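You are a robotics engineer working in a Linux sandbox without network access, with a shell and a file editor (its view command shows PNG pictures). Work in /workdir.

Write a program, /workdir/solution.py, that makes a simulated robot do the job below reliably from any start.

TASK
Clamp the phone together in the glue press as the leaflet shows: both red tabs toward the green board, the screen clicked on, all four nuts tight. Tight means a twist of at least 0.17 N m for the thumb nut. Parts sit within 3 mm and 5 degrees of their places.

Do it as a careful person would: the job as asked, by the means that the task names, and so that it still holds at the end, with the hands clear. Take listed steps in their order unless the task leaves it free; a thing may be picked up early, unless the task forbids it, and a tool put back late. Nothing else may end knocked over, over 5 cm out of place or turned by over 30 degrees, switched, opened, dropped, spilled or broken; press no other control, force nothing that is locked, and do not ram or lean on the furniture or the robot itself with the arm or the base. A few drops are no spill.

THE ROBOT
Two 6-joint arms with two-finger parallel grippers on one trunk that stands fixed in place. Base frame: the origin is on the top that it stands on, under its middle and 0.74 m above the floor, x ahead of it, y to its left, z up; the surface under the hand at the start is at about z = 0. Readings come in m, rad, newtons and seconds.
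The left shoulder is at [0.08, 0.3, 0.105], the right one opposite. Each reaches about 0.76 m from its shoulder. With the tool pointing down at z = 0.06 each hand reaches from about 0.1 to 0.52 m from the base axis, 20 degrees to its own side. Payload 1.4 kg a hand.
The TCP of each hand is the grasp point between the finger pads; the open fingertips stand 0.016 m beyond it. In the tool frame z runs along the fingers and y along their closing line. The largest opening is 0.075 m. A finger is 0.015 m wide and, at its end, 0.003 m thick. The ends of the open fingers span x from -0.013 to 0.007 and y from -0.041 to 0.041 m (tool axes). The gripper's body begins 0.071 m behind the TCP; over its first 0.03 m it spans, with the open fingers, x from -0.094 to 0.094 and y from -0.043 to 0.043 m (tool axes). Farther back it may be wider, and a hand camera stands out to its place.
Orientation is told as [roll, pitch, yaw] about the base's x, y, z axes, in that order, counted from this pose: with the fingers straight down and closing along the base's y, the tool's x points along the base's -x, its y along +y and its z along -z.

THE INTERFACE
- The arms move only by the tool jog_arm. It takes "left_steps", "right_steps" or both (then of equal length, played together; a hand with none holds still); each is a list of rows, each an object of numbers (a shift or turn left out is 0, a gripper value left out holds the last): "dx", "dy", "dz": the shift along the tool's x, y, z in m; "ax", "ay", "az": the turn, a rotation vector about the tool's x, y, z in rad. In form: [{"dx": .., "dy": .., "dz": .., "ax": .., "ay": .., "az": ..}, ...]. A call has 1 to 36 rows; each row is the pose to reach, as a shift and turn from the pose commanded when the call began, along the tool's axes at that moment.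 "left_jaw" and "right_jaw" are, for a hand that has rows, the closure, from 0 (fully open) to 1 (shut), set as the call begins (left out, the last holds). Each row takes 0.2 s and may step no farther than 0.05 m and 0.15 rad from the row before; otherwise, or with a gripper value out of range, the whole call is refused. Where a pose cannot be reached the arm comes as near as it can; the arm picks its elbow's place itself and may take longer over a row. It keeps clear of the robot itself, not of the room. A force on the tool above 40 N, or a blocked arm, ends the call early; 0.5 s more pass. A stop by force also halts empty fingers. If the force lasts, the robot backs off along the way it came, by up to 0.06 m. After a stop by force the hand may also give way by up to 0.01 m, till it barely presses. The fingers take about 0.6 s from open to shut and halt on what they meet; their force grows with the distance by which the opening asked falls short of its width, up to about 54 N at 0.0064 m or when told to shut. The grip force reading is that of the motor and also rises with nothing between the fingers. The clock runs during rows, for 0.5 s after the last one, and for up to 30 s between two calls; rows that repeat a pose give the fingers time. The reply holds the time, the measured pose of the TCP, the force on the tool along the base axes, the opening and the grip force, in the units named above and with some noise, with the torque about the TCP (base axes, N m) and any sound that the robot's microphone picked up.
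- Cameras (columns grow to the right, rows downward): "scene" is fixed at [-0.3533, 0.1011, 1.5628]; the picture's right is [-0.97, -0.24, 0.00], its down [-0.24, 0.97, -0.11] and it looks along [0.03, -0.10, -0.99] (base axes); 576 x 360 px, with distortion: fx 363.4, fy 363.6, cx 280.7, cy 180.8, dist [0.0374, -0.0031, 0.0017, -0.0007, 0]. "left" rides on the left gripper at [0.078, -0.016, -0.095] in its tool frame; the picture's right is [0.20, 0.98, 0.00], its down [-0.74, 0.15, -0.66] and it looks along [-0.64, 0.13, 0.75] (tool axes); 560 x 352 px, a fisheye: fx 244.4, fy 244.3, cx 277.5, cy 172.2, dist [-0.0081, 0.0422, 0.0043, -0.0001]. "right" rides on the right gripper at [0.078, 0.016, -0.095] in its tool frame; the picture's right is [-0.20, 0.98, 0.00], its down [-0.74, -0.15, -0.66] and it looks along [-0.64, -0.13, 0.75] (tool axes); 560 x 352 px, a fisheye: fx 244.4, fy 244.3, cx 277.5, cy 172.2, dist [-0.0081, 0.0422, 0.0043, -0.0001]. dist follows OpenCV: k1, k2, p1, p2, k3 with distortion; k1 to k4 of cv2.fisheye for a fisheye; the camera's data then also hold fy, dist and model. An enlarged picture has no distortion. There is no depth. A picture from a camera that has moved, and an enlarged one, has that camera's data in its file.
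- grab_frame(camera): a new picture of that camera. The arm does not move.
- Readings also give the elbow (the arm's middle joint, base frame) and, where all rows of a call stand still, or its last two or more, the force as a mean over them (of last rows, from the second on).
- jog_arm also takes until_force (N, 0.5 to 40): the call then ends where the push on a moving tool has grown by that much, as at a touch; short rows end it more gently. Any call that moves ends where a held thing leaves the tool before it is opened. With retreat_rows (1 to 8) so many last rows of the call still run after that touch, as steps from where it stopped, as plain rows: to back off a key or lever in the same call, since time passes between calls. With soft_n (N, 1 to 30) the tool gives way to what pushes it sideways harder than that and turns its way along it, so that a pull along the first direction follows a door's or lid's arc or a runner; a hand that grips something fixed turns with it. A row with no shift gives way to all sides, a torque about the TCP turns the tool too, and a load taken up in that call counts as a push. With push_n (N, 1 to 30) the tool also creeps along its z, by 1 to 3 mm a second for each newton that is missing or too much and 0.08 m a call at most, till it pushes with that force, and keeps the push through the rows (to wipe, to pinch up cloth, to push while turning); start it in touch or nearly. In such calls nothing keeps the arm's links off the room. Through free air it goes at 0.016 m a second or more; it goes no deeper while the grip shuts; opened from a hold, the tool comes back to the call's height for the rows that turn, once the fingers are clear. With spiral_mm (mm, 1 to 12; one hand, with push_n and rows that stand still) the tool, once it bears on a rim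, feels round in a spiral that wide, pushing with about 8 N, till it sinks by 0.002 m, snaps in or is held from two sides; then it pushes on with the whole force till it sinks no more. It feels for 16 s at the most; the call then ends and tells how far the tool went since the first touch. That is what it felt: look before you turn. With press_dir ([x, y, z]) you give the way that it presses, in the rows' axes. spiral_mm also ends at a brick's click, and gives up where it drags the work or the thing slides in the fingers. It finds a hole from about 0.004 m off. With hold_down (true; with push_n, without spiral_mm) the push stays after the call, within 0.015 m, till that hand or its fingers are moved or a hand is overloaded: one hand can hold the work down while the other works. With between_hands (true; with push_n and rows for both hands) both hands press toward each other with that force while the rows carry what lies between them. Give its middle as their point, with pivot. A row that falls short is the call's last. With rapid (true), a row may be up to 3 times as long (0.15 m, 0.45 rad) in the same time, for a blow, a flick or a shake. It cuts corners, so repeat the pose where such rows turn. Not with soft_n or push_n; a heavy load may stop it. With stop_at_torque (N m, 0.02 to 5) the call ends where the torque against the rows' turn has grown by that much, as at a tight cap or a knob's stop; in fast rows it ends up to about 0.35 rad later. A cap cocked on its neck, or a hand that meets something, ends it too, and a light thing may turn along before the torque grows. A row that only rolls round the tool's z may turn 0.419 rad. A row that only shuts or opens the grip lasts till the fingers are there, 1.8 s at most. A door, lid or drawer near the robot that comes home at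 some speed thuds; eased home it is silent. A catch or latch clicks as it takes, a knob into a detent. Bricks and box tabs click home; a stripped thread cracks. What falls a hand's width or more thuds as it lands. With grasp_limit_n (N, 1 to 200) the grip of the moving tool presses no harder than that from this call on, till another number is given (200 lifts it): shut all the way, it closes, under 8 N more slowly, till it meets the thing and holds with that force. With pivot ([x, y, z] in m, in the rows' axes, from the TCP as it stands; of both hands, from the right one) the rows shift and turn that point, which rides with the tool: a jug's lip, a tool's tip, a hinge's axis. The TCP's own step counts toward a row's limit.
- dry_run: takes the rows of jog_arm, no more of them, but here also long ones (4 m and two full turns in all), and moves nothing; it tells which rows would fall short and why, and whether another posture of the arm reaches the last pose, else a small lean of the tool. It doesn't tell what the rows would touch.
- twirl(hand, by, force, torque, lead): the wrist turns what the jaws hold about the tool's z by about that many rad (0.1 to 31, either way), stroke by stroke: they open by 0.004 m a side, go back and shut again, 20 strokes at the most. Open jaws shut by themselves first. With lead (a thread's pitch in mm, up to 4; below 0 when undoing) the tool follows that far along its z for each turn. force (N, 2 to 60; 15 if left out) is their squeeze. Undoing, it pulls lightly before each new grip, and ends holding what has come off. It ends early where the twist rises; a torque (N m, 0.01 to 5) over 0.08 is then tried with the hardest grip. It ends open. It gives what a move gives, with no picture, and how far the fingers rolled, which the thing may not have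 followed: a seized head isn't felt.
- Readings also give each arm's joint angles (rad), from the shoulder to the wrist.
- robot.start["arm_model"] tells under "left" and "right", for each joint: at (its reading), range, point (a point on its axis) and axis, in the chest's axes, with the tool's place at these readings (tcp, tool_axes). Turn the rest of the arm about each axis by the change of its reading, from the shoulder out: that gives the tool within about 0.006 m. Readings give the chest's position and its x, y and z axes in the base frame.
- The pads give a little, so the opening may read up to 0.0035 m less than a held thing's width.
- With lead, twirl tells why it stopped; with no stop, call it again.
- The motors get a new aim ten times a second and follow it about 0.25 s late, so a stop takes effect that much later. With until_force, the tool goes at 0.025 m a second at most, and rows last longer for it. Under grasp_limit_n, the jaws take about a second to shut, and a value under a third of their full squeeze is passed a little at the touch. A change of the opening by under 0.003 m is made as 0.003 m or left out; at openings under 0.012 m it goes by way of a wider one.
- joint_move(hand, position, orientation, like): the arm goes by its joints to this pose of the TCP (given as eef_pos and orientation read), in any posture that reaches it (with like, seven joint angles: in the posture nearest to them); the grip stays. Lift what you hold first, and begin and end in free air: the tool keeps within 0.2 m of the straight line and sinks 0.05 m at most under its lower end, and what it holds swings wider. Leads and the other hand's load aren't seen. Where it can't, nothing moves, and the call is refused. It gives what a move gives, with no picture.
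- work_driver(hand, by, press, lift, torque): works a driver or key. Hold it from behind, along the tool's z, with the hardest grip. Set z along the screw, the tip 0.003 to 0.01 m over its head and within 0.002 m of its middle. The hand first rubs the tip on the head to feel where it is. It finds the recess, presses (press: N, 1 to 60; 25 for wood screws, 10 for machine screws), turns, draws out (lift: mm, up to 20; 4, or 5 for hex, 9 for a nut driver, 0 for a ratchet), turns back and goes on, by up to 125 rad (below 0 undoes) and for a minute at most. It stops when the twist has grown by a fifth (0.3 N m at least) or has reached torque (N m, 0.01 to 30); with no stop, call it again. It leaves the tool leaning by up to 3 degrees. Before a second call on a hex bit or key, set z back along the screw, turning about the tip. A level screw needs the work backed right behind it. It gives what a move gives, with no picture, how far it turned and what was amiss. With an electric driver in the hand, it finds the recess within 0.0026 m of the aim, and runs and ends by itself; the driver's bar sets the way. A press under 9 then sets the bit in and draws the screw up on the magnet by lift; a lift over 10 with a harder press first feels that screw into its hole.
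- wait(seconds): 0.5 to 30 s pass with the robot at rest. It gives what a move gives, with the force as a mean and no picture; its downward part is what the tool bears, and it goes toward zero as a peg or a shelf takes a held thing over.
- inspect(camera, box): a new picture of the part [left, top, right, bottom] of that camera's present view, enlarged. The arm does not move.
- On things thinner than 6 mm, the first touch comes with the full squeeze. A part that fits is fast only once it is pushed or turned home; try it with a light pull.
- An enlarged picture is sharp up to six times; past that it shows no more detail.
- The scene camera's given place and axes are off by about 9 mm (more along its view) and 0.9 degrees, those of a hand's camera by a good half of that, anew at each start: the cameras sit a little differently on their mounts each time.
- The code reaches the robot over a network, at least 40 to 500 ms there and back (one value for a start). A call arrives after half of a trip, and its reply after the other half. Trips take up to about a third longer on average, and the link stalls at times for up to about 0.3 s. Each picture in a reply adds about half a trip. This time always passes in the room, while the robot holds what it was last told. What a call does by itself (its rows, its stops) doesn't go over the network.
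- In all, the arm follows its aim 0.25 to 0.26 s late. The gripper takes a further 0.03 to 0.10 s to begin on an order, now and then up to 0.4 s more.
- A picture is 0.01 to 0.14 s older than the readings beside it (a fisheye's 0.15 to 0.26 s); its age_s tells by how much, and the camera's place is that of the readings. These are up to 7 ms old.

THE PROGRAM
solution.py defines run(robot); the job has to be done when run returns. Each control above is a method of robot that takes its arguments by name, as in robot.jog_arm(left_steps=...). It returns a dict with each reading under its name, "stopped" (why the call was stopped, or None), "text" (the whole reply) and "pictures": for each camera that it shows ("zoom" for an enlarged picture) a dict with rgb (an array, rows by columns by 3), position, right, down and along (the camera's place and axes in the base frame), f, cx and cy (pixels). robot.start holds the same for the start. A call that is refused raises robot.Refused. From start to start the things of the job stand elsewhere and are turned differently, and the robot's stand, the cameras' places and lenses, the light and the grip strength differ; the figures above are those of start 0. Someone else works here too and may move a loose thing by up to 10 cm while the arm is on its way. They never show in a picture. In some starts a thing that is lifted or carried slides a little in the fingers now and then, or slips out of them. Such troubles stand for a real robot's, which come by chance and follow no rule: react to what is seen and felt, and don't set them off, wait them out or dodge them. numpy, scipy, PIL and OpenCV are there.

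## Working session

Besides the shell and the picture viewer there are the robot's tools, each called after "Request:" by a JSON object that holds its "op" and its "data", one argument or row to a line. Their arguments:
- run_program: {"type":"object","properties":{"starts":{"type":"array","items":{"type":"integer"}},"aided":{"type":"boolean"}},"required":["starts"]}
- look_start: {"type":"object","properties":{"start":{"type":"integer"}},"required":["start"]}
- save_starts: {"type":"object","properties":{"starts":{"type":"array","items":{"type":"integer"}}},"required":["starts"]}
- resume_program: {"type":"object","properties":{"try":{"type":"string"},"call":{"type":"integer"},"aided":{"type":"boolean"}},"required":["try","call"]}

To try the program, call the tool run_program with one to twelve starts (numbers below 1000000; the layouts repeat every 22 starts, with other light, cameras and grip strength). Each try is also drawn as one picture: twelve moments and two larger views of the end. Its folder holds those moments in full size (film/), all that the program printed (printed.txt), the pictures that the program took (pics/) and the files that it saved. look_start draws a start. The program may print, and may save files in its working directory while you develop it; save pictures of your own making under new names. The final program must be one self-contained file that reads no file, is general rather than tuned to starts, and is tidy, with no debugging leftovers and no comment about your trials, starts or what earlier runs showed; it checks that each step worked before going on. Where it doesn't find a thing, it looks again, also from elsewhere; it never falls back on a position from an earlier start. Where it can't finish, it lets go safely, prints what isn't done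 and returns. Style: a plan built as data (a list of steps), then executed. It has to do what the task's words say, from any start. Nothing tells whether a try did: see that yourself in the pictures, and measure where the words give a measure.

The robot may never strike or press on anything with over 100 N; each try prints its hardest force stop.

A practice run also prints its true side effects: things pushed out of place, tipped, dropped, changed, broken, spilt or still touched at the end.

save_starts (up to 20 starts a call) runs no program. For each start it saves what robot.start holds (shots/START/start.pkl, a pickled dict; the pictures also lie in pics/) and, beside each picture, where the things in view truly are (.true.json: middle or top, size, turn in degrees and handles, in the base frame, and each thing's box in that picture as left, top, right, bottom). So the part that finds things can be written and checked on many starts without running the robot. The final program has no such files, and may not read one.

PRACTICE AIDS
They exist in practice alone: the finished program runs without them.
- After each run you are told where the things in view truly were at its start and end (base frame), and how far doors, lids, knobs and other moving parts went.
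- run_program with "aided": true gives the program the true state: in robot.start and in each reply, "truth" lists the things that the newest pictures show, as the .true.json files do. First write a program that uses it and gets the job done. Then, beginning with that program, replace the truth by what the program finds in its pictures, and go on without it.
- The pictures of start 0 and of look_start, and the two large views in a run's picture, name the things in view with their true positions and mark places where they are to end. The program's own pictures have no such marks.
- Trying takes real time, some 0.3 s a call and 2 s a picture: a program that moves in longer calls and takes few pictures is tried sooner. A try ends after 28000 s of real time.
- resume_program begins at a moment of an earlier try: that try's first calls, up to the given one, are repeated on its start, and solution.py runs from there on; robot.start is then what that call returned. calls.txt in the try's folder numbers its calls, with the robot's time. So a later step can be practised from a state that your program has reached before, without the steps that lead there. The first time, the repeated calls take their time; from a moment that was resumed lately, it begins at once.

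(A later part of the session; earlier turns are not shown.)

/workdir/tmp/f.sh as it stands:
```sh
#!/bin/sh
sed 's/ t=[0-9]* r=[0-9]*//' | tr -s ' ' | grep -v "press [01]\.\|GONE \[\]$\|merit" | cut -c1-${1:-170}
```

Request:
{"op": "run_program", "data": {
  "starts": [17,23,29,33,36,18,44,34,26,24,30,35],
  "aided": true
}}

```text
start 17: the program ran to its end; ended at 2011 s after 1002 calls; force stops 0; side effects: none; picture: runs/024_start17/film.png
truly, at the start (base frame, m): end stop middle [0.397, 0.114, 0.013], turned 130.0 degrees; end stop middle [0.421, 0.018, 0.013], turned 149.0 degrees; open phone body middle [0.192, 0.228, 0.015], turned -90.0 degrees; slim battery middle [0.406, 0.299, 0.002], turned 163.0 degrees; press pad middle [0.201, -0.233, 0.016], turned -106.0 degrees; pressure plate middle [0.314, -0.135, 0.02], turned -93.0 degrees; clamp bar middle [0.359, -0.28, 0.017], turned -16.0 degrees; clamp bar middle [0.407, -0.294, 0.017], turned -16.0 degrees; replacement screen middle [0.288, 0.228, 0.013], turned -90.0 degrees; thumb nut middle [0.402, -0.067, 0.007], turned 103.0 degrees; thumb nut middle [0.288, 0.122, 0.007], turned -107.0 degrees; parts rest middle [0.3, -0.262, 0.006], turned -106.0 degrees; parts rest middle [0.285, 0.228, 0.006], turned -90.0 degrees; scrap tray middle [0.37, 0.51, 0.012], turned -90.0 degrees; leaflet middle [0.581, 0.067, 0.133], turned -89.0 degrees; cracked lcd middle [0.24, 0.52, 0.015], turned -90.0 degrees
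truly, at the end (base frame, m): end stop middle [0.265, -0.057, 0.025], turned -90.0 degrees; end stop middle [0.265, 0.077, 0.025], turned 90.0 degrees; open phone body middle [0.265, 0.01, 0.023], turned -90.0 degrees; press pad middle [0.265, 0.009, 0.032], turned -90.0 degrees; pressure plate middle [0.266, 0.011, 0.049], turned -90.0 degrees; clamp bar middle [0.265, 0.045, 0.047], turned -90.0 degrees; clamp bar middle [0.266, -0.026, 0.047], turned -90.0 degrees; replacement screen middle [0.265, 0.01, 0.027], turned -90.0 degrees; thumb nut middle [0.218, 0.046, 0.059], turned 62.0 degrees; thumb nut middle [0.312, 0.046, 0.059], turned -89.0 degrees; thumb nut middle [0.312, -0.026, 0.059], turned -97.0 degrees; thumb nut middle [0.218, -0.026, 0.059], turned 104.0 degrees; scrap tray middle [0.37, 0.51, 0.012], turned -90.0 degrees; parts rest middle [0.3, -0.262, 0.006], turned -106.0 degrees; handset back cover middle [0.255, 0.71, 0.038], turned -90.0 degrees; parts rest middle [0.285, 0.228, 0.006], turned -90.0 degrees
[#1002 t=2011 r=3482] DONE cpu 252

start 23: the program ran to its end; ended at 1855 s after 940 calls; force stops 0; side effects: none; picture: runs/024_start23/film.png
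truly, at the start (base frame, m): end stop middle [0.373, -0.043, 0.013], turned 104.0 degrees; end stop middle [0.417, -0.175, 0.013], turned -20.0 degrees; open phone body middle [0.145, 0.172, 0.015], turned -112.0 degrees; slim battery middle [0.469, 0.249, 0.002], turned -39.0 degrees; press pad middle [0.191, -0.382, 0.016], turned -72.0 degrees; pressure plate middle [0.28, -0.353, 0.025], turned -72.0 degrees; clamp bar middle [0.348, -0.33, 0.017], turned 18.0 degrees; clamp bar middle [0.396, -0.315, 0.017], turned 18.0 degrees; replacement screen middle [0.234, 0.137, 0.013], turned -112.0 degrees; thumb nut middle [0.237, -0.209, 0.007], turned 83.0 degrees; thumb nut middle [0.445, 0.069, 0.007], turned 51.0 degrees; thumb nut middle [0.421, -0.475, 0.007], turned -79.0 degrees; scrap tray middle [0.37, 0.41, 0.012], turned -90.0 degrees; parts rest middle [0.289, -0.35, 0.006], turned -72.0 degrees; cracked lcd middle [0.24, 0.42, 0.015], turned -90.0 degrees; parts rest middle [0.24, 0.42, 0.006], turned -90.0 degrees
truly, at the end (base frame, m): end stop middle [0.265, -0.024, 0.025], turned 90.0 degrees; end stop middle [0.265, -0.157, 0.025], turned -90.0 degrees; open phone body middle [0.264, -0.09, 0.023], turned -90.0 degrees; press pad middle [0.265, -0.09, 0.032], turned 90.0 degrees; pressure plate middle [0.265, -0.089, 0.049], turned 90.0 degrees; clamp bar middle [0.264, -0.055, 0.047], turned -90.0 degrees; clamp bar middle [0.264, -0.125, 0.047], turned -90.0 degrees; replacement screen middle [0.264, -0.09, 0.027], turned -90.0 degrees; thumb nut middle [0.218, -0.126, 0.059], turned 103.0 degrees; thumb nut middle [0.312, -0.054, 0.059], turned -9.0 degrees; thumb nut middle [0.312, -0.126, 0.059], turned 135.0 degrees; thumb nut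 middle [0.218, -0.054, 0.059], turned -161.0 degrees; parts rest middle [0.24, 0.42, 0.006], turned -90.0 degrees; handset back cover middle [0.255, 0.61, 0.038], turned -90.0 degrees; parts rest middle [0.289, -0.35, 0.006], turned -72.0 degrees; scrap tray middle [0.37, 0.41, 0.012], turned -90.0 degrees
[#940 t=1855 r=3172] DONE cpu 214

start 29: the program ran to its end; ended at 1005 s after 340 calls; force stops 0; side effects: none; picture: runs/024_start29/film.png
truly, at the start (base frame, m): end stop middle [0.35, 0.034, 0.013], turned 114.0 degrees; end stop middle [0.417, 0.002, 0.013], turned -45.0 degrees; open phone body middle [0.433, 0.438, 0.015], turned -126.0 degrees; slim battery middle [0.504, 0.1, 0.002], turned -84.0 degrees; press pad middle [0.161, 0.045, 0.016], turned -135.0 degrees; pressure plate middle [0.232, 0.215, 0.013], turned -130.0 degrees; clamp bar middle [0.277, -0.072, 0.017], turned -45.0 degrees; clamp bar middle [0.313, -0.107, 0.017], turned -45.0 degrees; replacement screen middle [0.511, 0.382, 0.013], turned -126.0 degrees; thumb nut middle [0.514, 0.186, 0.007], turned -4.0 degrees; thumb nut middle [0.422, 0.113, 0.007], turned 141.0 degrees; thumb nut middle [0.384, -0.23, 0.007], turned -161.0 degrees; thumb nut middle [0.121, -0.064, 0.007], turned 23.0 degrees; parts rest middle [0.509, 0.384, 0.006], turned -126.0 degrees; parts rest middle [0.233, -0.028, 0.006], turned -135.0 degrees; leaflet middle [0.573, -0.064, 0.133], turned -135.0 degrees
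truly, at the end (base frame, m): end stop middle [0.289, 0.126, 0.025], turned -135.0 degrees; end stop middle [0.451, 0.125, 0.013], turned -60.0 degrees; open phone body middle [0.433, 0.438, 0.015], turned -126.0 degrees; slim battery middle [0.495, 0.165, 0.002], turned -63.0 degrees; press pad middle [0.161, 0.045, 0.016], turned -135.0 degrees; pressure plate middle [0.232, 0.215, 0.013], turned -130.0 degrees; clamp bar middle [0.277, -0.072, 0.017], turned -45.0 degrees; clamp bar middle [0.313, -0.107, 0.017], turned -45.0 degrees; replacement screen middle [0.511, 0.383, 0.014], turned -127.0 degrees; thumb nut middle [0.434, 0.143, 0.007], turned 157.0 degrees; thumb nut middle [0.384, -0.23, 0.007], turned -161.0 degrees; thumb nut middle [0.121, -0.064, 0.007], turned 23.0 degrees; parts rest middle [0.233, -0.028, 0.006], turned -135.0 degrees; parts rest middle [0.509, 0.384, 0.006], turned -126.0 degrees
Trouble: the right camera does not find the press.
Trouble: the left camera does not find the press.
Trouble: the fingers did not get down beside the end stop.
Trouble: the end stop is not where it was.
Trouble: no end stop is to be seen.
Trouble: no end stop is to be seen.
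Trouble: no end stop is to be seen.
Trouble: no end stop is to be seen.
Trouble: no end stop is to be seen.
Trouble: no end stop is to be seen.
Trouble: no end stop is to be seen.
[#340 t=1005 r=1800] Not done: put end stop 2 on its pins; lay the phone body between the stops cpu 370

start 33: the program ran to its end; ended at 1862 s after 945 calls; force stops 0; side effects: none; picture: runs/024_start33/film.png
truly, at the start (base frame, m): end stop middle [0.408, 0.065, 0.013], turned -13.0 degrees; end stop middle [0.414, -0.051, 0.013], turned -12.0 degrees; open phone body middle [0.177, 0.223, 0.015], turned -92.0 degrees; slim battery middle [0.306, 0.22, 0.016], turned -57.0 degrees; press pad middle [0.209, -0.223, 0.016], turned -83.0 degrees; pressure plate middle [0.301, -0.212, 0.025], turned -83.0 degrees; clamp bar middle [0.373, -0.204, 0.017], turned 7.0 degrees; clamp bar middle [0.422, -0.198, 0.017], turned 7.0 degrees; replacement screen middle [0.272, 0.219, 0.013], turned -92.0 degrees; thumb nut middle [0.121, -0.016, 0.007], turned -51.0 degrees; thumb nut middle [0.062, -0.066, 0.007], turned 142.0 degrees; thumb nut middle [0.173, 0.112, 0.007], turned 75.0 degrees; thumb nut middle [0.225, -0.123, 0.007], turned -29.0 degrees; parts rest middle [0.311, -0.211, 0.006], turned -83.0 degrees; parts rest middle [0.269, 0.219, 0.006], turned -92.0 degrees; scrap tray middle [0.37, 0.51, 0.012], turned -90.0 degrees
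truly, at the end (base frame, m): end stop middle [0.265, 0.077, 0.025], turned 90.0 degrees; end stop middle [0.265, -0.057, 0.025], turned -90.0 degrees; open phone body middle [0.265, 0.011, 0.023], turned -90.0 degrees; press pad middle [0.265, 0.011, 0.032], turned -91.0 degrees; pressure plate middle [0.264, 0.012, 0.049], turned 90.0 degrees; clamp bar middle [0.264, 0.046, 0.047], turned -90.0 degrees; clamp bar middle [0.264, -0.025, 0.047], turned -90.0 degrees; replacement screen middle [0.265, 0.011, 0.027], turned -90.0 degrees; thumb nut middle [0.312, -0.026, 0.059], turned -16.0 degrees; thumb nut middle [0.312, 0.046, 0.059], turned 125.0 degrees; thumb nut middle [0.218, 0.046, 0.059], turned 152.0 degrees; thumb nut middle [0.218, -0.026, 0.059], turned -77.0 degrees; scrap tray middle [0.37, 0.51, 0.012], turned -90.0 degrees; parts rest middle [0.269, 0.219, 0.006], turned -92.0 degrees; handset back cover middle [0.255, 0.71, 0.038], turned -90.0 degrees; handset chassis middle [0.255, 0.71, 0.028], turned -90.0 degrees
[#945 t=1862 r=3241] DONE cpu 236

start 36: the program ran to its end; ended at 2461 s after 1090 calls; force stops 1, the hardest at 50 N; side effects: none; picture: runs/024_start36/film.png
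truly, at the start (base frame, m): end stop middle [0.36, 0.143, 0.013], turned 81.0 degrees; end stop middle [0.379, 0.004, 0.013], turned 174.0 degrees; open phone body middle [0.243, 0.264, 0.015], turned -92.0 degrees; slim battery middle [0.172, 0.088, 0.008], turned -124.0 degrees; press pad middle [0.202, -0.258, 0.016], turned -89.0 degrees; pressure plate middle [0.283, -0.301, 0.022], turned -88.0 degrees; clamp bar middle [0.367, -0.255, 0.017], turned 1.0 degrees; clamp bar middle [0.417, -0.254, 0.017], turned 1.0 degrees; replacement screen middle [0.339, 0.26, 0.013], turned -92.0 degrees; thumb nut middle [0.266, 0.154, 0.007], turned -47.0 degrees; thumb nut middle [0.375, 0.083, 0.007], turned -79.0 degrees; thumb nut middle [0.356, -0.135, 0.007], turned -168.0 degrees; parts rest middle [0.336, 0.26, 0.006], turned -92.0 degrees; parts rest middle [0.305, -0.256, 0.006], turned -89.0 degrees; scrap tray middle [0.37, 0.51, 0.012], turned -90.0 degrees; cracked lcd middle [0.24, 0.52, 0.015], turned -90.0 degrees
truly, at the end (base frame, m): end stop middle [0.265, 0.077, 0.025], turned 90.0 degrees; end stop middle [0.265, -0.057, 0.025], turned -90.0 degrees; open phone body middle [0.265, 0.011, 0.023], turned -90.0 degrees; press pad middle [0.265, 0.011, 0.032], turned -90.0 degrees; pressure plate middle [0.264, 0.01, 0.049], turned 90.0 degrees; clamp bar middle [0.264, 0.045, 0.047], turned -90.0 degrees; clamp bar middle [0.265, -0.026, 0.047], turned -90.0 degrees; replacement screen middle [0.265, 0.011, 0.027], turned -90.0 degrees; thumb nut middle [0.218, -0.026, 0.059], turned 177.0 degrees; thumb nut middle [0.218, 0.046, 0.059], turned 139.0 degrees; thumb nut middle [0.312, -0.026, 0.059], turned 139.0 degrees; thumb nut middle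 [0.312, 0.046, 0.059], turned 169.0 degrees; scrap tray middle [0.37, 0.51, 0.012], turned -90.0 degrees; handset back cover middle [0.255, 0.71, 0.038], turned -90.0 degrees; parts rest middle [0.305, -0.256, 0.006], turned -89.0 degrees; parts rest middle [0.336, 0.26, 0.006], turned -92.0 degrees
Trouble: the fingers have missed the pressure plate.
Trouble: the fingers have missed the battery.
Trouble: the left arm did not get through.
[#1090 t=2460 r=4214] DONE cpu 261

start 18: the program ran to its end; ended at 2179 s after 966 calls; force stops 0; side effects: none; picture: runs/024_start18/film.png
truly, at the start (base frame, m): end stop middle [0.421, 0.075, 0.013], turned -173.0 degrees; end stop middle [0.417, -0.154, 0.013], turned -13.0 degrees; open phone body middle [0.158, 0.118, 0.015], turned -65.0 degrees; slim battery middle [0.274, 0.198, 0.016], turned 7.0 degrees; press pad middle [0.236, -0.362, 0.016], turned -64.0 degrees; pressure plate middle [0.319, -0.321, 0.025], turned -64.0 degrees; clamp bar middle [0.384, -0.289, 0.017], turned 26.0 degrees; clamp bar middle [0.429, -0.267, 0.017], turned 26.0 degrees; replacement screen middle [0.245, 0.159, 0.013], turned -65.0 degrees; thumb nut middle [0.168, -0.06, 0.007], turned 141.0 degrees; thumb nut middle [0.276, 0.029, 0.007], turned 128.0 degrees; thumb nut middle [0.368, 0.028, 0.007], turned -112.0 degrees; thumb nut middle [0.404, -0.052, 0.007], turned 173.0 degrees; parts rest middle [0.328, -0.317, 0.006], turned -64.0 degrees; scrap tray middle [0.37, 0.41, 0.012], turned -90.0 degrees; cracked lcd middle [0.24, 0.42, 0.015], turned -90.0 degrees
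truly, at the end (base frame, m): end stop middle [0.265, -0.023, 0.025], turned 90.0 degrees; end stop middle [0.265, -0.157, 0.025], turned -90.0 degrees; open phone body middle [0.265, -0.091, 0.023], turned -90.0 degrees; press pad middle [0.265, -0.09, 0.032], turned 90.0 degrees; pressure plate middle [0.265, -0.09, 0.049], turned 90.0 degrees; clamp bar middle [0.266, -0.125, 0.047], turned 90.0 degrees; clamp bar middle [0.265, -0.054, 0.047], turned -90.0 degrees; replacement screen middle [0.265, -0.091, 0.027], turned -90.0 degrees; thumb nut middle [0.218, -0.126, 0.059], turned -22.0 degrees; thumb nut middle [0.312, -0.126, 0.059], turned 38.0 degrees; thumb nut middle [0.218, -0.054, 0.059], turned 146.0 degrees; thumb nut middle [0.312, -0.054, 0.059], turned -50.0 degrees; handset back cover middle [0.255, 0.61, 0.038], turned -90.0 degrees; scrap tray middle [0.37, 0.41, 0.012], turned -90.0 degrees; parts rest middle [0.328, -0.317, 0.006], turned -64.0 degrees; screw stand middle [0.37, 0.61, 0.006], turned -90.0 degrees
[#966 t=2178 r=3854] DONE cpu 221

start 44: the program ran to its end; ended at 2069 s after 1060 calls; force stops 0; side effects: none; picture: runs/024_start44/film.png
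truly, at the start (base frame, m): end stop middle [0.433, -0.056, 0.013], turned 12.0 degrees; end stop middle [0.349, -0.11, 0.013], turned 180.0 degrees; open phone body middle [0.238, 0.121, 0.015], turned -91.0 degrees; slim battery middle [0.11, -0.015, 0.002], turned 87.0 degrees; press pad middle [0.247, -0.312, 0.016], turned -85.0 degrees; pressure plate middle [0.347, -0.294, 0.025], turned 83.0 degrees; clamp bar middle [0.411, -0.298, 0.017], turned 5.0 degrees; clamp bar middle [0.461, -0.293, 0.017], turned 5.0 degrees; replacement screen middle [0.334, 0.12, 0.013], turned -91.0 degrees; thumb nut middle [0.179, 0.006, 0.007], turned -65.0 degrees; thumb nut middle [0.089, 0.181, 0.007], turned 2.0 degrees; thumb nut middle [0.239, 0.024, 0.007], turned 79.0 degrees; thumb nut middle [0.151, -0.137, 0.007], turned 92.0 degrees; parts rest middle [0.349, -0.303, 0.006], turned -85.0 degrees; scrap tray middle [0.37, 0.41, 0.012], turned -90.0 degrees; parts rest middle [0.331, 0.12, 0.006], turned -91.0 degrees
truly, at the end (base frame, m): end stop middle [0.265, -0.157, 0.025], turned -90.0 degrees; end stop middle [0.265, -0.023, 0.025], turned 89.0 degrees; open phone body middle [0.264, -0.091, 0.023], turned -90.0 degrees; press pad middle [0.264, -0.092, 0.032], turned -90.0 degrees; pressure plate middle [0.264, -0.09, 0.049], turned 90.0 degrees; clamp bar middle [0.265, -0.125, 0.047], turned -90.0 degrees; clamp bar middle [0.266, -0.055, 0.047], turned 90.0 degrees; replacement screen middle [0.264, -0.091, 0.027], turned -89.0 degrees; thumb nut middle [0.312, -0.126, 0.059], turned -136.0 degrees; thumb nut middle [0.312, -0.054, 0.059], turned 33.0 degrees; thumb nut middle [0.218, -0.054, 0.059], turned -60.0 degrees; thumb nut middle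 [0.218, -0.126, 0.059], turned -69.0 degrees; cracked lcd middle [0.24, 0.42, 0.015], turned -90.0 degrees; parts rest middle [0.24, 0.42, 0.006], turned -90.0 degrees; handset back cover middle [0.255, 0.61, 0.038], turned -90.0 degrees; handset chassis middle [0.255, 0.61, 0.028], turned -90.0 degrees
Trouble: the end stop is not where it was.
Trouble: the fingers did not get down beside the thumb nut.
Trouble: the fingers did not get down beside the thumb nut.
[#1060 t=2069 r=3631] DONE cpu 328

start 34: the program ran to its end; ended at 2200 s after 1092 calls; force stops 0; side effects: none; picture: runs/024_start34/film.png
truly, at the start (base frame, m): end stop middle [0.369, -0.038, 0.013], turned -107.0 degrees; end stop middle [0.45, -0.149, 0.013], turned 162.0 degrees; open phone body middle [0.213, 0.108, 0.015], turned -86.0 degrees; slim battery middle [0.254, 0.229, 0.002], turned -170.0 degrees; press pad middle [0.219, -0.288, 0.016], turned -97.0 degrees; pressure plate middle [0.309, -0.278, 0.025], turned -82.0 degrees; clamp bar middle [0.382, -0.309, 0.017], turned -7.0 degrees; clamp bar middle [0.432, -0.315, 0.017], turned -7.0 degrees; replacement screen middle [0.309, 0.114, 0.013], turned -86.0 degrees; thumb nut middle [0.186, -0.067, 0.007], turned -102.0 degrees; thumb nut middle [0.496, 0.217, 0.007], turned -11.0 degrees; thumb nut middle [0.073, -0.113, 0.007], turned 101.0 degrees; thumb nut middle [0.39, -0.156, 0.007], turned -79.0 degrees; parts rest middle [0.321, -0.301, 0.006], turned -97.0 degrees; scrap tray middle [0.37, 0.41, 0.012], turned -90.0 degrees; cracked lcd middle [0.24, 0.42, 0.015], turned -90.0 degrees
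truly, at the end (base frame, m): end stop middle [0.265, -0.157, 0.025], turned -89.0 degrees; end stop middle [0.265, -0.023, 0.025], turned 90.0 degrees; open phone body middle [0.264, -0.089, 0.023], turned -90.0 degrees; press pad middle [0.264, -0.089, 0.032], turned -91.0 degrees; pressure plate middle [0.265, -0.087, 0.049], turned -90.0 degrees; clamp bar middle [0.265, -0.054, 0.047], turned -90.0 degrees; clamp bar middle [0.264, -0.125, 0.047], turned -90.0 degrees; replacement screen middle [0.264, -0.089, 0.027], turned -90.0 degrees; thumb nut middle [0.218, -0.126, 0.059], turned 45.0 degrees; thumb nut middle [0.312, -0.054, 0.059], turned -79.0 degrees; thumb nut middle [0.312, -0.126, 0.059], turned 2.0 degrees; thumb nut middle [0.218, -0.054, 0.059], turned -147.0 degrees; parts rest middle [0.24, 0.42, 0.006], turned -90.0 degrees; handset back cover middle [0.255, 0.61, 0.038], turned -90.0 degrees; parts rest middle [0.321, -0.301, 0.006], turned -97.0 degrees; scrap tray middle [0.37, 0.41, 0.012], turned -90.0 degrees
Trouble: the battery is not where it was.
Trouble: the pressure plate does not sit in its place.
[#1092 t=2200 r=3827] DONE cpu 288

start 26: the program ran to its end; ended at 2124 s after 1062 calls; force stops 0; side effects: none; picture: runs/024_start26/film.png
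truly, at the start (base frame, m): end stop middle [0.413, 0.084, 0.013], turned -92.0 degrees; end stop middle [0.406, 0.004, 0.013], turned -53.0 degrees; open phone body middle [0.246, 0.317, 0.015], turned -87.0 degrees; slim battery middle [0.403, 0.192, 0.002], turned -23.0 degrees; press pad middle [0.193, -0.12, 0.016], turned -103.0 degrees; pressure plate middle [0.284, -0.141, 0.025], turned -103.0 degrees; clamp bar middle [0.354, -0.157, 0.017], turned -13.0 degrees; clamp bar middle [0.403, -0.168, 0.017], turned -13.0 degrees; replacement screen middle [0.341, 0.322, 0.013], turned -87.0 degrees; thumb nut middle [0.261, 0.222, 0.007], turned -17.0 degrees; thumb nut middle [0.474, 0.181, 0.007], turned -29.0 degrees; thumb nut middle [0.148, 0.114, 0.007], turned 19.0 degrees; thumb nut middle [0.097, 0.126, 0.007], turned -135.0 degrees; parts rest middle [0.338, 0.322, 0.006], turned -87.0 degrees; parts rest middle [0.293, -0.143, 0.006], turned -103.0 degrees; leaflet middle [0.608, 0.12, 0.133], turned -92.0 degrees
truly, at the end (base frame, m): end stop middle [0.265, 0.044, 0.025], turned -90.0 degrees; end stop middle [0.265, 0.177, 0.025], turned 90.0 degrees; open phone body middle [0.265, 0.11, 0.023], turned -90.0 degrees; press pad middle [0.265, 0.111, 0.032], turned -89.0 degrees; pressure plate middle [0.265, 0.11, 0.049], turned -90.0 degrees; clamp bar middle [0.264, 0.146, 0.047], turned -90.0 degrees; clamp bar middle [0.265, 0.074, 0.047], turned -90.0 degrees; replacement screen middle [0.265, 0.11, 0.027], turned -90.0 degrees; thumb nut middle [0.218, 0.074, 0.059], turned 140.0 degrees; thumb nut middle [0.312, 0.146, 0.059], turned -74.0 degrees; thumb nut middle [0.218, 0.146, 0.059], turned -162.0 degrees; thumb nut middle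 [0.312, 0.074, 0.059], turned 146.0 degrees; cracked lcd middle [0.24, 0.62, 0.015], turned -90.0 degrees; parts rest middle [0.338, 0.322, 0.006], turned -87.0 degrees; scrap tray middle [0.37, 0.61, 0.012], turned -90.0 degrees; parts rest middle [0.293, -0.143, 0.006], turned -103.0 degrees
Trouble: the pad does not sit in its place.
Trouble: the clamp bar does not sit in the fingers as it should.
Trouble: the clamp bar does not sit in the fingers as it should.
Trouble: the fingers did not get down beside the thumb nut.
[#1062 t=2124 r=3848] DONE cpu 268

start 24: the program ran to its end; ended at 1764 s after 874 calls; force stops 0; side effects: none; picture: runs/024_start24/film.png
truly, at the start (base frame, m): end stop middle [0.438, -0.021, 0.013], turned -21.0 degrees; end stop middle [0.451, -0.122, 0.013], turned 87.0 degrees; open phone body middle [0.228, 0.162, 0.015], turned -88.0 degrees; slim battery middle [0.347, -0.078, 0.01], turned 2.0 degrees; press pad middle [0.236, -0.262, 0.016], turned -87.0 degrees; pressure plate middle [0.163, 0.018, 0.019], turned -104.0 degrees; clamp bar middle [0.4, -0.255, 0.017], turned 3.0 degrees; clamp bar middle [0.45, -0.252, 0.017], turned 3.0 degrees; replacement screen middle [0.324, 0.165, 0.013], turned -88.0 degrees; thumb nut middle [0.062, 0.091, 0.007], turned 78.0 degrees; thumb nut middle [0.341, 0.057, 0.007], turned 59.0 degrees; thumb nut middle [0.27, -0.163, 0.007], turned 33.0 degrees; thumb nut middle [0.351, -0.38, 0.007], turned 153.0 degrees; parts rest middle [0.338, -0.257, 0.006], turned -87.0 degrees; parts rest middle [0.321, 0.165, 0.006], turned -88.0 degrees; scrap tray middle [0.37, 0.46, 0.012], turned -90.0 degrees
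truly, at the end (base frame, m): end stop middle [0.265, -0.107, 0.025], turned -91.0 degrees; end stop middle [0.265, 0.027, 0.025], turned 90.0 degrees; open phone body middle [0.266, -0.039, 0.023], turned -90.0 degrees; press pad middle [0.265, -0.041, 0.032], turned -90.0 degrees; pressure plate middle [0.265, -0.038, 0.049], turned -90.0 degrees; clamp bar middle [0.265, -0.005, 0.047], turned -90.0 degrees; clamp bar middle [0.266, -0.075, 0.047], turned -90.0 degrees; replacement screen middle [0.266, -0.039, 0.027], turned -90.0 degrees; thumb nut middle [0.218, -0.076, 0.059], turned 61.0 degrees; thumb nut middle [0.218, -0.004, 0.059], turned 64.0 degrees; thumb nut middle [0.312, -0.076, 0.059], turned 39.0 degrees; thumb nut middle [0.312, -0.004, 0.059], turned -154.0 degrees; cracked lcd middle [0.24, 0.47, 0.015], turned -90.0 degrees; parts rest middle [0.24, 0.47, 0.006], turned -90.0 degrees; scrap tray middle [0.37, 0.46, 0.012], turned -90.0 degrees; handset back cover middle [0.255, 0.66, 0.038], turned -90.0 degrees
[#874 t=1764 r=3235] DONE cpu 244

start 30: the program ran to its end; ended at 2240 s after 1112 calls; force stops 0; side effects: none; picture: runs/024_start30/film.png
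truly, at the start (base frame, m): end stop middle [0.461, -0.002, 0.013], turned 75.0 degrees; end stop middle [0.434, -0.094, 0.013], turned 8.0 degrees; open phone body middle [0.252, 0.189, 0.015], turned -92.0 degrees; slim battery middle [0.132, 0.175, 0.002], turned -127.0 degrees; press pad middle [0.165, -0.241, 0.016], turned -102.0 degrees; pressure plate middle [0.276, -0.227, 0.024], turned -95.0 degrees; clamp bar middle [0.326, -0.274, 0.017], turned -12.0 degrees; clamp bar middle [0.375, -0.284, 0.017], turned -12.0 degrees; replacement screen middle [0.348, 0.186, 0.013], turned -92.0 degrees; thumb nut middle [0.12, 0.059, 0.007], turned -178.0 degrees; thumb nut middle [0.369, -0.094, 0.007], turned 104.0 degrees; thumb nut middle [0.355, -0.011, 0.007], turned -13.0 degrees; thumb nut middle [0.143, -0.074, 0.007], turned 154.0 degrees; parts rest middle [0.345, 0.186, 0.006], turned -92.0 degrees; parts rest middle [0.266, -0.262, 0.006], turned -102.0 degrees; scrap tray middle [0.37, 0.46, 0.012], turned -90.0 degrees
truly, at the end (base frame, m): end stop middle [0.265, 0.027, 0.025], turned 90.0 degrees; end stop middle [0.265, -0.107, 0.025], turned -90.0 degrees; open phone body middle [0.266, -0.039, 0.023], turned -90.0 degrees; press pad middle [0.264, -0.04, 0.032], turned -90.0 degrees; pressure plate middle [0.265, -0.041, 0.049], turned -90.0 degrees; clamp bar middle [0.265, -0.005, 0.047], turned -90.0 degrees; clamp bar middle [0.266, -0.076, 0.047], turned -90.0 degrees; replacement screen middle [0.266, -0.039, 0.027], turned -90.0 degrees; thumb nut middle [0.312, -0.076, 0.059], turned 97.0 degrees; thumb nut middle [0.218, -0.076, 0.059], turned 51.0 degrees; thumb nut middle [0.218, -0.004, 0.059], turned 3.0 degrees; thumb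 nut middle [0.312, -0.004, 0.059], turned 145.0 degrees; parts rest middle [0.24, 0.47, 0.006], turned -90.0 degrees; handset back cover middle [0.255, 0.66, 0.038], turned -90.0 degrees; scrap tray middle [0.37, 0.46, 0.012], turned -90.0 degrees; parts rest middle [0.266, -0.262, 0.006], turned -102.0 degrees
Trouble: the battery does not sit in its place.
Trouble: the battery does not sit in its place.
Trouble: the battery does not sit in its place.
[#1112 t=2240 r=3888] DONE cpu 333

start 35: the program ran to its end; ended at 1846 s after 905 calls; force stops 0; side effects: none; picture: runs/024_start35/film.png
truly, at the start (base frame, m): end stop middle [0.37, 0.109, 0.013], turned -45.0 degrees; end stop middle [0.396, -0.029, 0.013], turned 91.0 degrees; open phone body middle [0.239, 0.339, 0.015], turned -104.0 degrees; slim battery middle [0.414, 0.336, 0.011], turned -44.0 degrees; press pad middle [0.195, -0.208, 0.016], turned -93.0 degrees; pressure plate middle [0.184, 0.002, 0.021], turned 102.0 degrees; clamp bar middle [0.36, -0.216, 0.017], turned -3.0 degrees; clamp bar middle [0.41, -0.218, 0.017], turned -3.0 degrees; replacement screen middle [0.332, 0.317, 0.013], turned -104.0 degrees; thumb nut middle [0.133, 0.144, 0.007], turned 13.0 degrees; thumb nut middle [0.243, -0.1, 0.007], turned 0.0 degrees; thumb nut middle [0.42, 0.216, 0.007], turned -131.0 degrees; thumb nut middle [0.448, 0.097, 0.007], turned 170.0 degrees; parts rest middle [0.329, 0.318, 0.006], turned -104.0 degrees; parts rest middle [0.298, -0.213, 0.006], turned -93.0 degrees; scrap tray middle [0.37, 0.56, 0.012], turned -90.0 degrees
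truly, at the end (base frame, m): end stop middle [0.265, -0.007, 0.025], turned -90.0 degrees; end stop middle [0.265, 0.127, 0.025], turned 90.0 degrees; open phone body middle [0.265, 0.061, 0.023], turned -90.0 degrees; press pad middle [0.265, 0.058, 0.032], turned -90.0 degrees; pressure plate middle [0.265, 0.06, 0.049], turned 90.0 degrees; clamp bar middle [0.265, 0.095, 0.047], turned -90.0 degrees; clamp bar middle [0.265, 0.025, 0.047], turned -90.0 degrees; replacement screen middle [0.265, 0.061, 0.027], turned -90.0 degrees; thumb nut middle [0.218, 0.024, 0.059], turned -17.0 degrees; thumb nut middle [0.218, 0.096, 0.059], turned -143.0 degrees; thumb nut middle [0.312, 0.096, 0.059], turned 142.0 degrees; thumb nut middle [0.312, 0.024, 0.059], turned -79.0 degrees; cracked lcd middle [0.24, 0.57, 0.015], turned -90.0 degrees; parts rest middle [0.24, 0.57, 0.006], turned -90.0 degrees; scrap tray middle [0.37, 0.56, 0.012], turned -90.0 degrees; parts rest middle [0.329, 0.318, 0.006], turned -104.0 degrees
Trouble: the pressure plate does not sit in its place.
[#905 t=1846 r=3171] DONE cpu 231
```

```bash
cd /workdir; for d in runs/024_start*; do echo "$d pops $(grep -c 'heard: pop' $d/say.txt) cracks $(grep -c 'crack' $d/say.txt) winds $(grep -c ' wind ' $d/say.txt) leant $(grep -c 'leant' $d/say.txt)"; done; python tmp/t51.py 024_start17 024_start23 024_start34 024_start30 | cut -c1-120; grep " wind " runs/024_start17/say.txt | tmp/f.sh 130 | sed 's/drag.*//'
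```

```text
runs/024_start17 pops 0 cracks 0 winds 30 leant 0
runs/024_start18 pops 0 cracks 0 winds 27 leant 0
runs/024_start23 pops 0 cracks 0 winds 27 leant 0
runs/024_start24 pops 0 cracks 0 winds 21 leant 0
runs/024_start26 pops 0 cracks 0 winds 26 leant 0
runs/024_start29 pops 0 cracks 0 winds 0 leant 1
runs/024_start30 pops 0 cracks 0 winds 22 leant 0
runs/024_start33 pops 0 cracks 0 winds 23 leant 0
runs/024_start34 pops 0 cracks 0 winds 33 leant 0
runs/024_start35 pops 0 cracks 0 winds 21 leant 0
runs/024_start36 pops 0 cracks 0 winds 32 leant 0
runs/024_start44 pops 0 cracks 0 winds 30 leant 0
024_start17 pops 0
   (0.312, -0.026) z0 58.44..58.45 first [  0. 154.] at firm 52.87 at pop 0.00 end 52.13
   (0.218, 0.046) z0 58.44..58.46 first [179. 178.] at firm 52.88 at pop 0.00 end 52.16
   (0.218, -0.026) z0 58.44..58.46 first [117. 116.] at firm 52.86 at pop 0.00 end 52.12
   (0.312, 0.046) z0 58.44..58.46 first [188. 188.] at firm 52.87 at pop 0.00 end 52.18
024_start23 pops 0
   (0.312, -0.126) z0 58.43..58.44 first [168. 169.] at firm 52.85 at pop 0.00 end 52.11
   (0.218, -0.054) z0 58.44..58.46 first [124. 125.] at firm 52.86 at pop 0.00 end 52.16
   (0.218, -0.126) z0 58.44..58.46 first [113. 115.] at firm 52.86 at pop 0.00 end 52.13
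   (0.312, -0.054) z0 58.44..58.46 first [227. 429.] at firm 52.86 at pop 0.00 end 52.16
024_start34 pops 0
   (0.312, -0.126) z0 58.43..58.45 first [107. 106.] at firm 52.87 at pop 0.00 end 52.10
   (0.218, -0.054) z0 58.46..58.47 first [106. 294.] at firm 52.89 at pop 0.00 end 52.15
   (0.218, -0.126) z0 58.43..58.45 first [160. 161.] at firm 52.86 at pop 0.00 end 52.10
   (0.312, -0.054) z0 58.44..58.46 first [120. 310.] at firm 52.88 at pop 0.00 end 52.14
024_start30 pops 0
   (0.312, -0.076) z0 58.44..58.46 first [  0. 162.] at firm 52.86 at pop 0.00 end 52.17
   (0.218, -0.004) z0 58.44..58.46 first [164. 362.] at firm 52.85 at pop 0.00 end 52.19
   (0.218, -0.076) z0 58.43..58.46 first [104. 301.] at firm 52.86 at pop 0.00 end 52.17
   (0.312, -0.004) z0 58.44..58.44 first [219. 218.] at firm 52.85 at pop 0.00 end 52.22
[#564] wind 1.10 to 52.68 [-0.06 -0.01 0.01 0.01 -0.02 0.02 0.02 0.03 0.02] 
[#581] wind 1.10 to 52.68 [-0.02 0.01 0. -0.01 -0.04 0. -0.01 -0.01 -0.02] 
[#598] wind 1.10 to 52.68 [-0.04 -0.01 -0.01 -0.02 -0.02 0.01 -0.01 -0.04 0.01] 
[#615] wind 1.10 to 52.68 [-0.01 -0.01 -0.01 -0.01 0. 0.01 0.05 -0.01 -0.01] 
[#632] wind 1.10 to 52.51 [-0.01 -0.02 -0.02 0. -0.02 0.02 0.01 -0.01 0.02] 
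[#649] wind 1.10 to 52.51 [-0.02 -0.01 0. 0.02 0.02 -0.04 0.02 0.02 0. ] 
[#666] wind 1.10 to 52.51 [ 0.01 0.02 -0.01 0.02 0.02 0.03 0.02 -0.01 0.01] 
[#683] wind 1.10 to 52.51 [-0.01 0.02 0.01 -0.02 0.02 -0.01 0. 0.03 0.01] 
[#700] wind 1.10 to 52.33 [-0.03 0.02 0.03 0. 0.07 -0.03 0. -0.01 0.02] 
[#717] wind 1.10 to 52.34 [-0.01 0.05 0.02 0.06 0.04 0.02 -0.01 0.01 0.06] 
[#734] wind 1.10 to 52.33 [ 0. 0.02 -0.01 0.03 0.01 0.03 0. 0.05 0.02] 
[#751] wind 1.10 to 52.33 [-0.02 0. -0.05 -0.03 0.04 0.01 0.04 0.01 0.02] 
[#764] wind 0.52 to 52.26 [0. 0.05 0.03 0.22 0.25] 
[#774] wind 0.20 to 52.31 [0.19 0.19] 
[#787] wind 0.52 to 52.26 [0.07 0.13 0.13 0.22 0.18] 
[#799] wind 0.46 to 52.27 [0.11 0.18 0.18 0.22] 
[#814] wind 0.52 to 52.18 [0.17 0.21 0.28 0.24 0.33 0.32] 
[#839] wind 1.23 to 52.12 [0.27 0.3 0.28 0.28 0.27 0.28 0.29 0.3 0.28 0.28 0.28 0.29 0.22 0.12 0.18 0.33 0.35] 
[#856] wind 0.97 to 52.11 [0.08 0.09 0.13 0.19 0.16 0.14 0.27 0.3 0.34] 
[#874] wind 0.65 to 52.17 [0.23 0.26 0.29 0.23 0.27 0.29 0.23 0.28 0.32 0.32] 
[#888] wind 0.39 to 52.13 [0.22 0.26 0.31 0.26 0.29 0.33] 
[#901] wind 0.39 to 52.07 [0.04 0.28 0.22 0.34 0.35] 
[#912] wind 0.26 to 52.08 [0.21 0.34 0.34] 
[#923] wind 0.20 to 52.15 [0.25 0.3 0.33] 
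[#935] wind 0.39 to 52.08 [0.18 0.17 0.35 0.35] 
[#949] wind 0.46 to 52.00 [0.25 0.29 0.19 0.08 0.37] 
[#960] wind 0.26 to 52.04 [0.21 0.36 0.39] 
[#971] wind 0.26 to 52.11 [0.12 0.35 0.31] 
[#985] wind 0.46 to 52.01 [0.32 0.26 0.15 0.1 0.37] 
[#995] wind 0.13 to 51.99 [0.33 0.37] 
```

```bash
cd /workdir; head -130 runs/024_start29/say.txt | sed 's/ t=[0-9]* r=[0-9]*//' | tr -s ' ' | cut -c1-260
```

```text
[#0] ===== find the press and the parts cpu 1
[#3] press 0.89 634 [ 17.12 -16.2 -4.24 -0.64 2.82 6.02]
#4 jog_arm the right forearm leant on something, up to 11 N 
[#5] press 0.86 545 [ 9.87 -1.53 1.58 -0.2 -0.59 0.3 ]
[#7] press 0.78 497 [ 0.72 -6.57 5.87 0.56 -0.75 0.1 ]
[#15] press 0.83 591 [-2.53 4.24 1.51 0.54 0.18 0.23]
[#17] press 0.79 564 [ 1.09 -1.59 -0.78 -0.29 0.55 -0.13]
[#21] press 0.79 580 [ 1.86 -1.59 -0.39 -0.28 0.2 -0.46]
Trouble: the right camera does not find the press.
[#21] TROUBLE
[#26] press 0.78 571 [-0.88 0.32 -1.15 -0.41 0.03 0.02]
[#36] press 0.82 598 [ 1.38 -0.76 -0.96 0.17 -0.45 -0.02]
[#39] leaflet 75 0.32 [-91.24 291.08 1.22 0.01 0. 6.28]
[#39] right errors [-0.073 0.004 0.011 -0.048 0.012 -0. -0.002 0.003 -0.001 0.001 -0.005 -0.001 -0.071 0.037 0. -0.002 -0.003 -0.023 0. -0. -0.001 -0.006 0.007 -0.004] fingers [ 0.24 0.65 -0.91 0.32 -0.17 -0.45] res [0.98 0.91 0.64 0.23 0.26 0.15]
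[#44] press 0.89 614 [24.56 -2.75 -1.45 -1.16 1.41 5.53]
[#46] press 0.76 480 [ 0.97 0.01 0.72 0.19 -0.63 0.67]
[#52] press 0.79 573 [ 0.72 2.24 -0.32 -0.21 0.6 0.1 ]
[#54] press 0.78 504 [ 4.1 -2.04 0.62 -0.79 -0.36 -0.16]
[#58] press 0.75 507 [ 0.59 -0.81 0.23 -0.13 0.26 -0.23]
Trouble: the left camera does not find the press.
[#60] TROUBLE
[#67] press 0.87 628 [-0.11 0.33 -0.06 0.01 -0.04 0.47]
[#69] press 0.81 582 [-0.03 0.97 -0.64 0.11 0.41 -0.09]
[#75] press 0.73 455 [-0.18 0.45 -1.15 -0.53 -0.03 0.29]
[#77] press 0.8 505 [-0.42 0.38 -0.03 0.24 0.2 0.14]
[#78] leaflet 170 0.18 [-47.27 351.42 -1.99 0.02 -0.04 2.63]
[#78] left errors [ 0.081 0.003 -0.003 -0.015 0.033 -0.011 -0.004 0.002 0.006 0.003 -0.004 -0. -0.022 0.029 0. 0.002 -0.002 -0.018 0. -0. -0.001 0.004 0.005 0.007] fingers [ 1.05 0.23 -0.22 -0.22 0.18 0.04] res [0.3 0.42 0.37 0.18 0.13 0.13]
[#78] anchor [ 342.72 177.23 0. 0. 0. -134.21]
[#78] things 
 pressure plate [238. 218. -2. 0. -0. 51.] merit 116 NEW 
 pad [172. 44. 10. -2. -3. 47.] merit 86 NEW 
 clamp bar [288. -70. 10. -0. -0. 46.] merit 84 NEW 
 end stop [ 391. 125. 0. -1. -0. -133.] merit 49 NEW 
 clamp bar [ 327. -109. 7. 2. 2. 45.] merit 48 NEW 
 phone body [ 435. 444. 11. -1. 0. -125.] merit 27 NEW 
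 thumb nut [ 392. -213. 6. -2. 4. -0.] merit 12 NEW GONE []
[#78] ===== put end stop 1 on its pins cpu 143
[#78] plan left end stop direct cost 2.87 hold [ 0. 2.23 26.07 -8.02 0. 0. ] open 0.026899999999999997
[#80] things GONE ['end stop']
[#82] things GONE []
[#84] things GONE []
[#87] things 
 thumb nut [ 389. -229. -3. -3. 2. -0.] merit 42 NEW 
 thumb nut [128. -75. 6. -4. -1. 0.] merit 10 NEW GONE ['thumb nut']
[#90] things GONE []
[#93] things GONE []
[#95] things 
 thumb nut [127. -65. -3. -10. 1. -0.] merit 44 NEW GONE ['thumb nut']
[#98] things GONE []
[#100] things GONE []
[#102] things 
 end stop [ 391. 124. 2. -2. 0. -134.] merit 38 NEW GONE []
[#104] close 0.67 130 [ 3.15 3.53 -1.05 0.4 -2.25 -0.02] at [ 393.86 127.13 1.05 1.25 -0.32 -134.28] f 863
#106 jog_arm stopped in row 5 (left hand): the force on the tool changed by as much as was asked 
[#106] STOP [-3.9, 3.0, 0.5] [-0.05, -0.03, -0.01] 0.0335
#108 jog_arm stopped in row 4 (left hand): the force on the tool changed by as much as was asked 
[#108] STOP [-2.6, 2.5, 0.3] [-0.01, -0.02, -0.01] 0.0335
[#109] down [ 0.76 -3.13 -17.51 -0.83 0.74 0.13] [0.2, -0.3, 0.9]
Trouble: the fingers did not get down beside the end stop.
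[#109] TROUBLE
[#114] things GONE []
[#114] plan left end stop direct cost 3.81 hold [ 3.5 2.21 26.66 -8.01 -8.99 0.63] open 0.026899999999999997
[#116] things GONE []
[#118] close 0.68 131 [ 0.93 -0.13 -0.66 -0.23 -0.4 0.11] at [ 393.42 126.59 0.69 0.82 -0.6 -134.3 ] f 805
[#120] down [-1.1 -0.53 -0.15 -0.01 -0.19 -0.21] [-0.3, 0.5, 0.6]
[#121] grip 0.0205 43.7 [0.12 0. 1.77 0. 0.13 0. ]
[#125] press 0.74 673 [-0.56 -0.39 -0.47 -0.1 0. -0.06] f 576
[#125] load 0 0.92 98 [-1.27 0.49 2.36 -1.35 -0.11 0.37]
[#125] off [-0.69 1.42 2.94 -1.07 0.71 0.56]
[#128] settled [ 0.58 -0.28 -0.54 0.1 -0.02 0.01]
[#129] lowered 6.1 [-0.32 0.36 -1.03 0.11 0.15 0.08] [-0.2, 0.1, 1.7]
[#130] lowered 0.0 [-0.76 0.44 -0.42 0.38 0.4 0.06] [0.8, -0.5, 5.1]
[#136] press 0.73 917 [-0.11 -0.17 -0.02 -0.16 0.13 -0.01] f 464
[#136] seat end stop 0.99 215 [-0.48 0.24 0.39 0.82 -0.11 0.23]
[#136] ===== put end stop 2 on its pins cpu 182
[#138] things 
 clamp bar [285. -69. 7. 2. 1. 46.] merit 63 NEW GONE ['clamp bar']
[#141] things GONE ['clamp bar']
[#143] things 
 clamp bar [284. -68. 10. 1. 2. 46.] merit 73 NEW 
 end stop [271. 106. 42. 1. -0. -44.] merit 8 NEW GONE []
[#143] plan right end stop relay to [330. 30. 0. 0. -0. 180.01] cost 1.51 hold [ 7.51 -0. 24.47 43.55 -0. 174.67] open 0.0339
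[#145] things GONE []
[#145] plan right end stop relay to [330. 30. 0. 0. -0. 180.01] cost 1.51 hold [ 7.51 -0. 24.47 43.55 -0. 174.67] open 0.0339
[#147] things GONE []
Trouble: the end stop is not where it was.
[#149] TROUBLE
[#154] things GONE []
[#154] plan right end stop relay to [330. 30. 0. 0. -0. 180.01] cost 1.52 hold [ -0. -2.23 26.07 0. -12.59 179.57] open 0.0339
[#156] things GONE ['end stop']
[#159] things GONE []
[#161] things GONE []
[#164] things GONE []
[#167] things GONE []
[#169] things GONE []
[#171] things GONE []
[#173] things GONE []
[#176] things GONE []
[#179] things GONE []
[#181] things GONE []
Trouble: no end stop is to be seen.
[#181] TROUBLE
[#185] things GONE []
[#187] things GONE []
[#189] things GONE []
[#192] things 
 clamp bar [285. -55. -9. 14. 5. 46.] merit 49 NEW GONE ['clamp bar']
[#194] things 
 clamp bar [286. -69. 9. 0. 1. 46.] merit 79 NEW GONE ['clamp bar']
[#197] things GONE []
[#199] things GONE []
[#202] things GONE []
[#204] things GONE []
[#206] things GONE []
[#209] things GONE []
Trouble: no end stop is to be seen.
[#209] TROUBLE
[#213] things GONE []
[#215] things 
 clamp bar [285. -81. 4. -2. 4. 43.] merit 12 NEW GONE ['clamp bar']
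[#217] things GONE []
[#219] things GONE []
[#222] things GONE []
[#225] things GONE []
[#227] things GONE []
[#229] things GONE []
[#231] things GONE []
[#233] things 
 clamp bar [290. -70. 5. -1. -4. 47.] merit 69 NEW GONE ['clamp bar']
Trouble: no end stop is to be seen.
```

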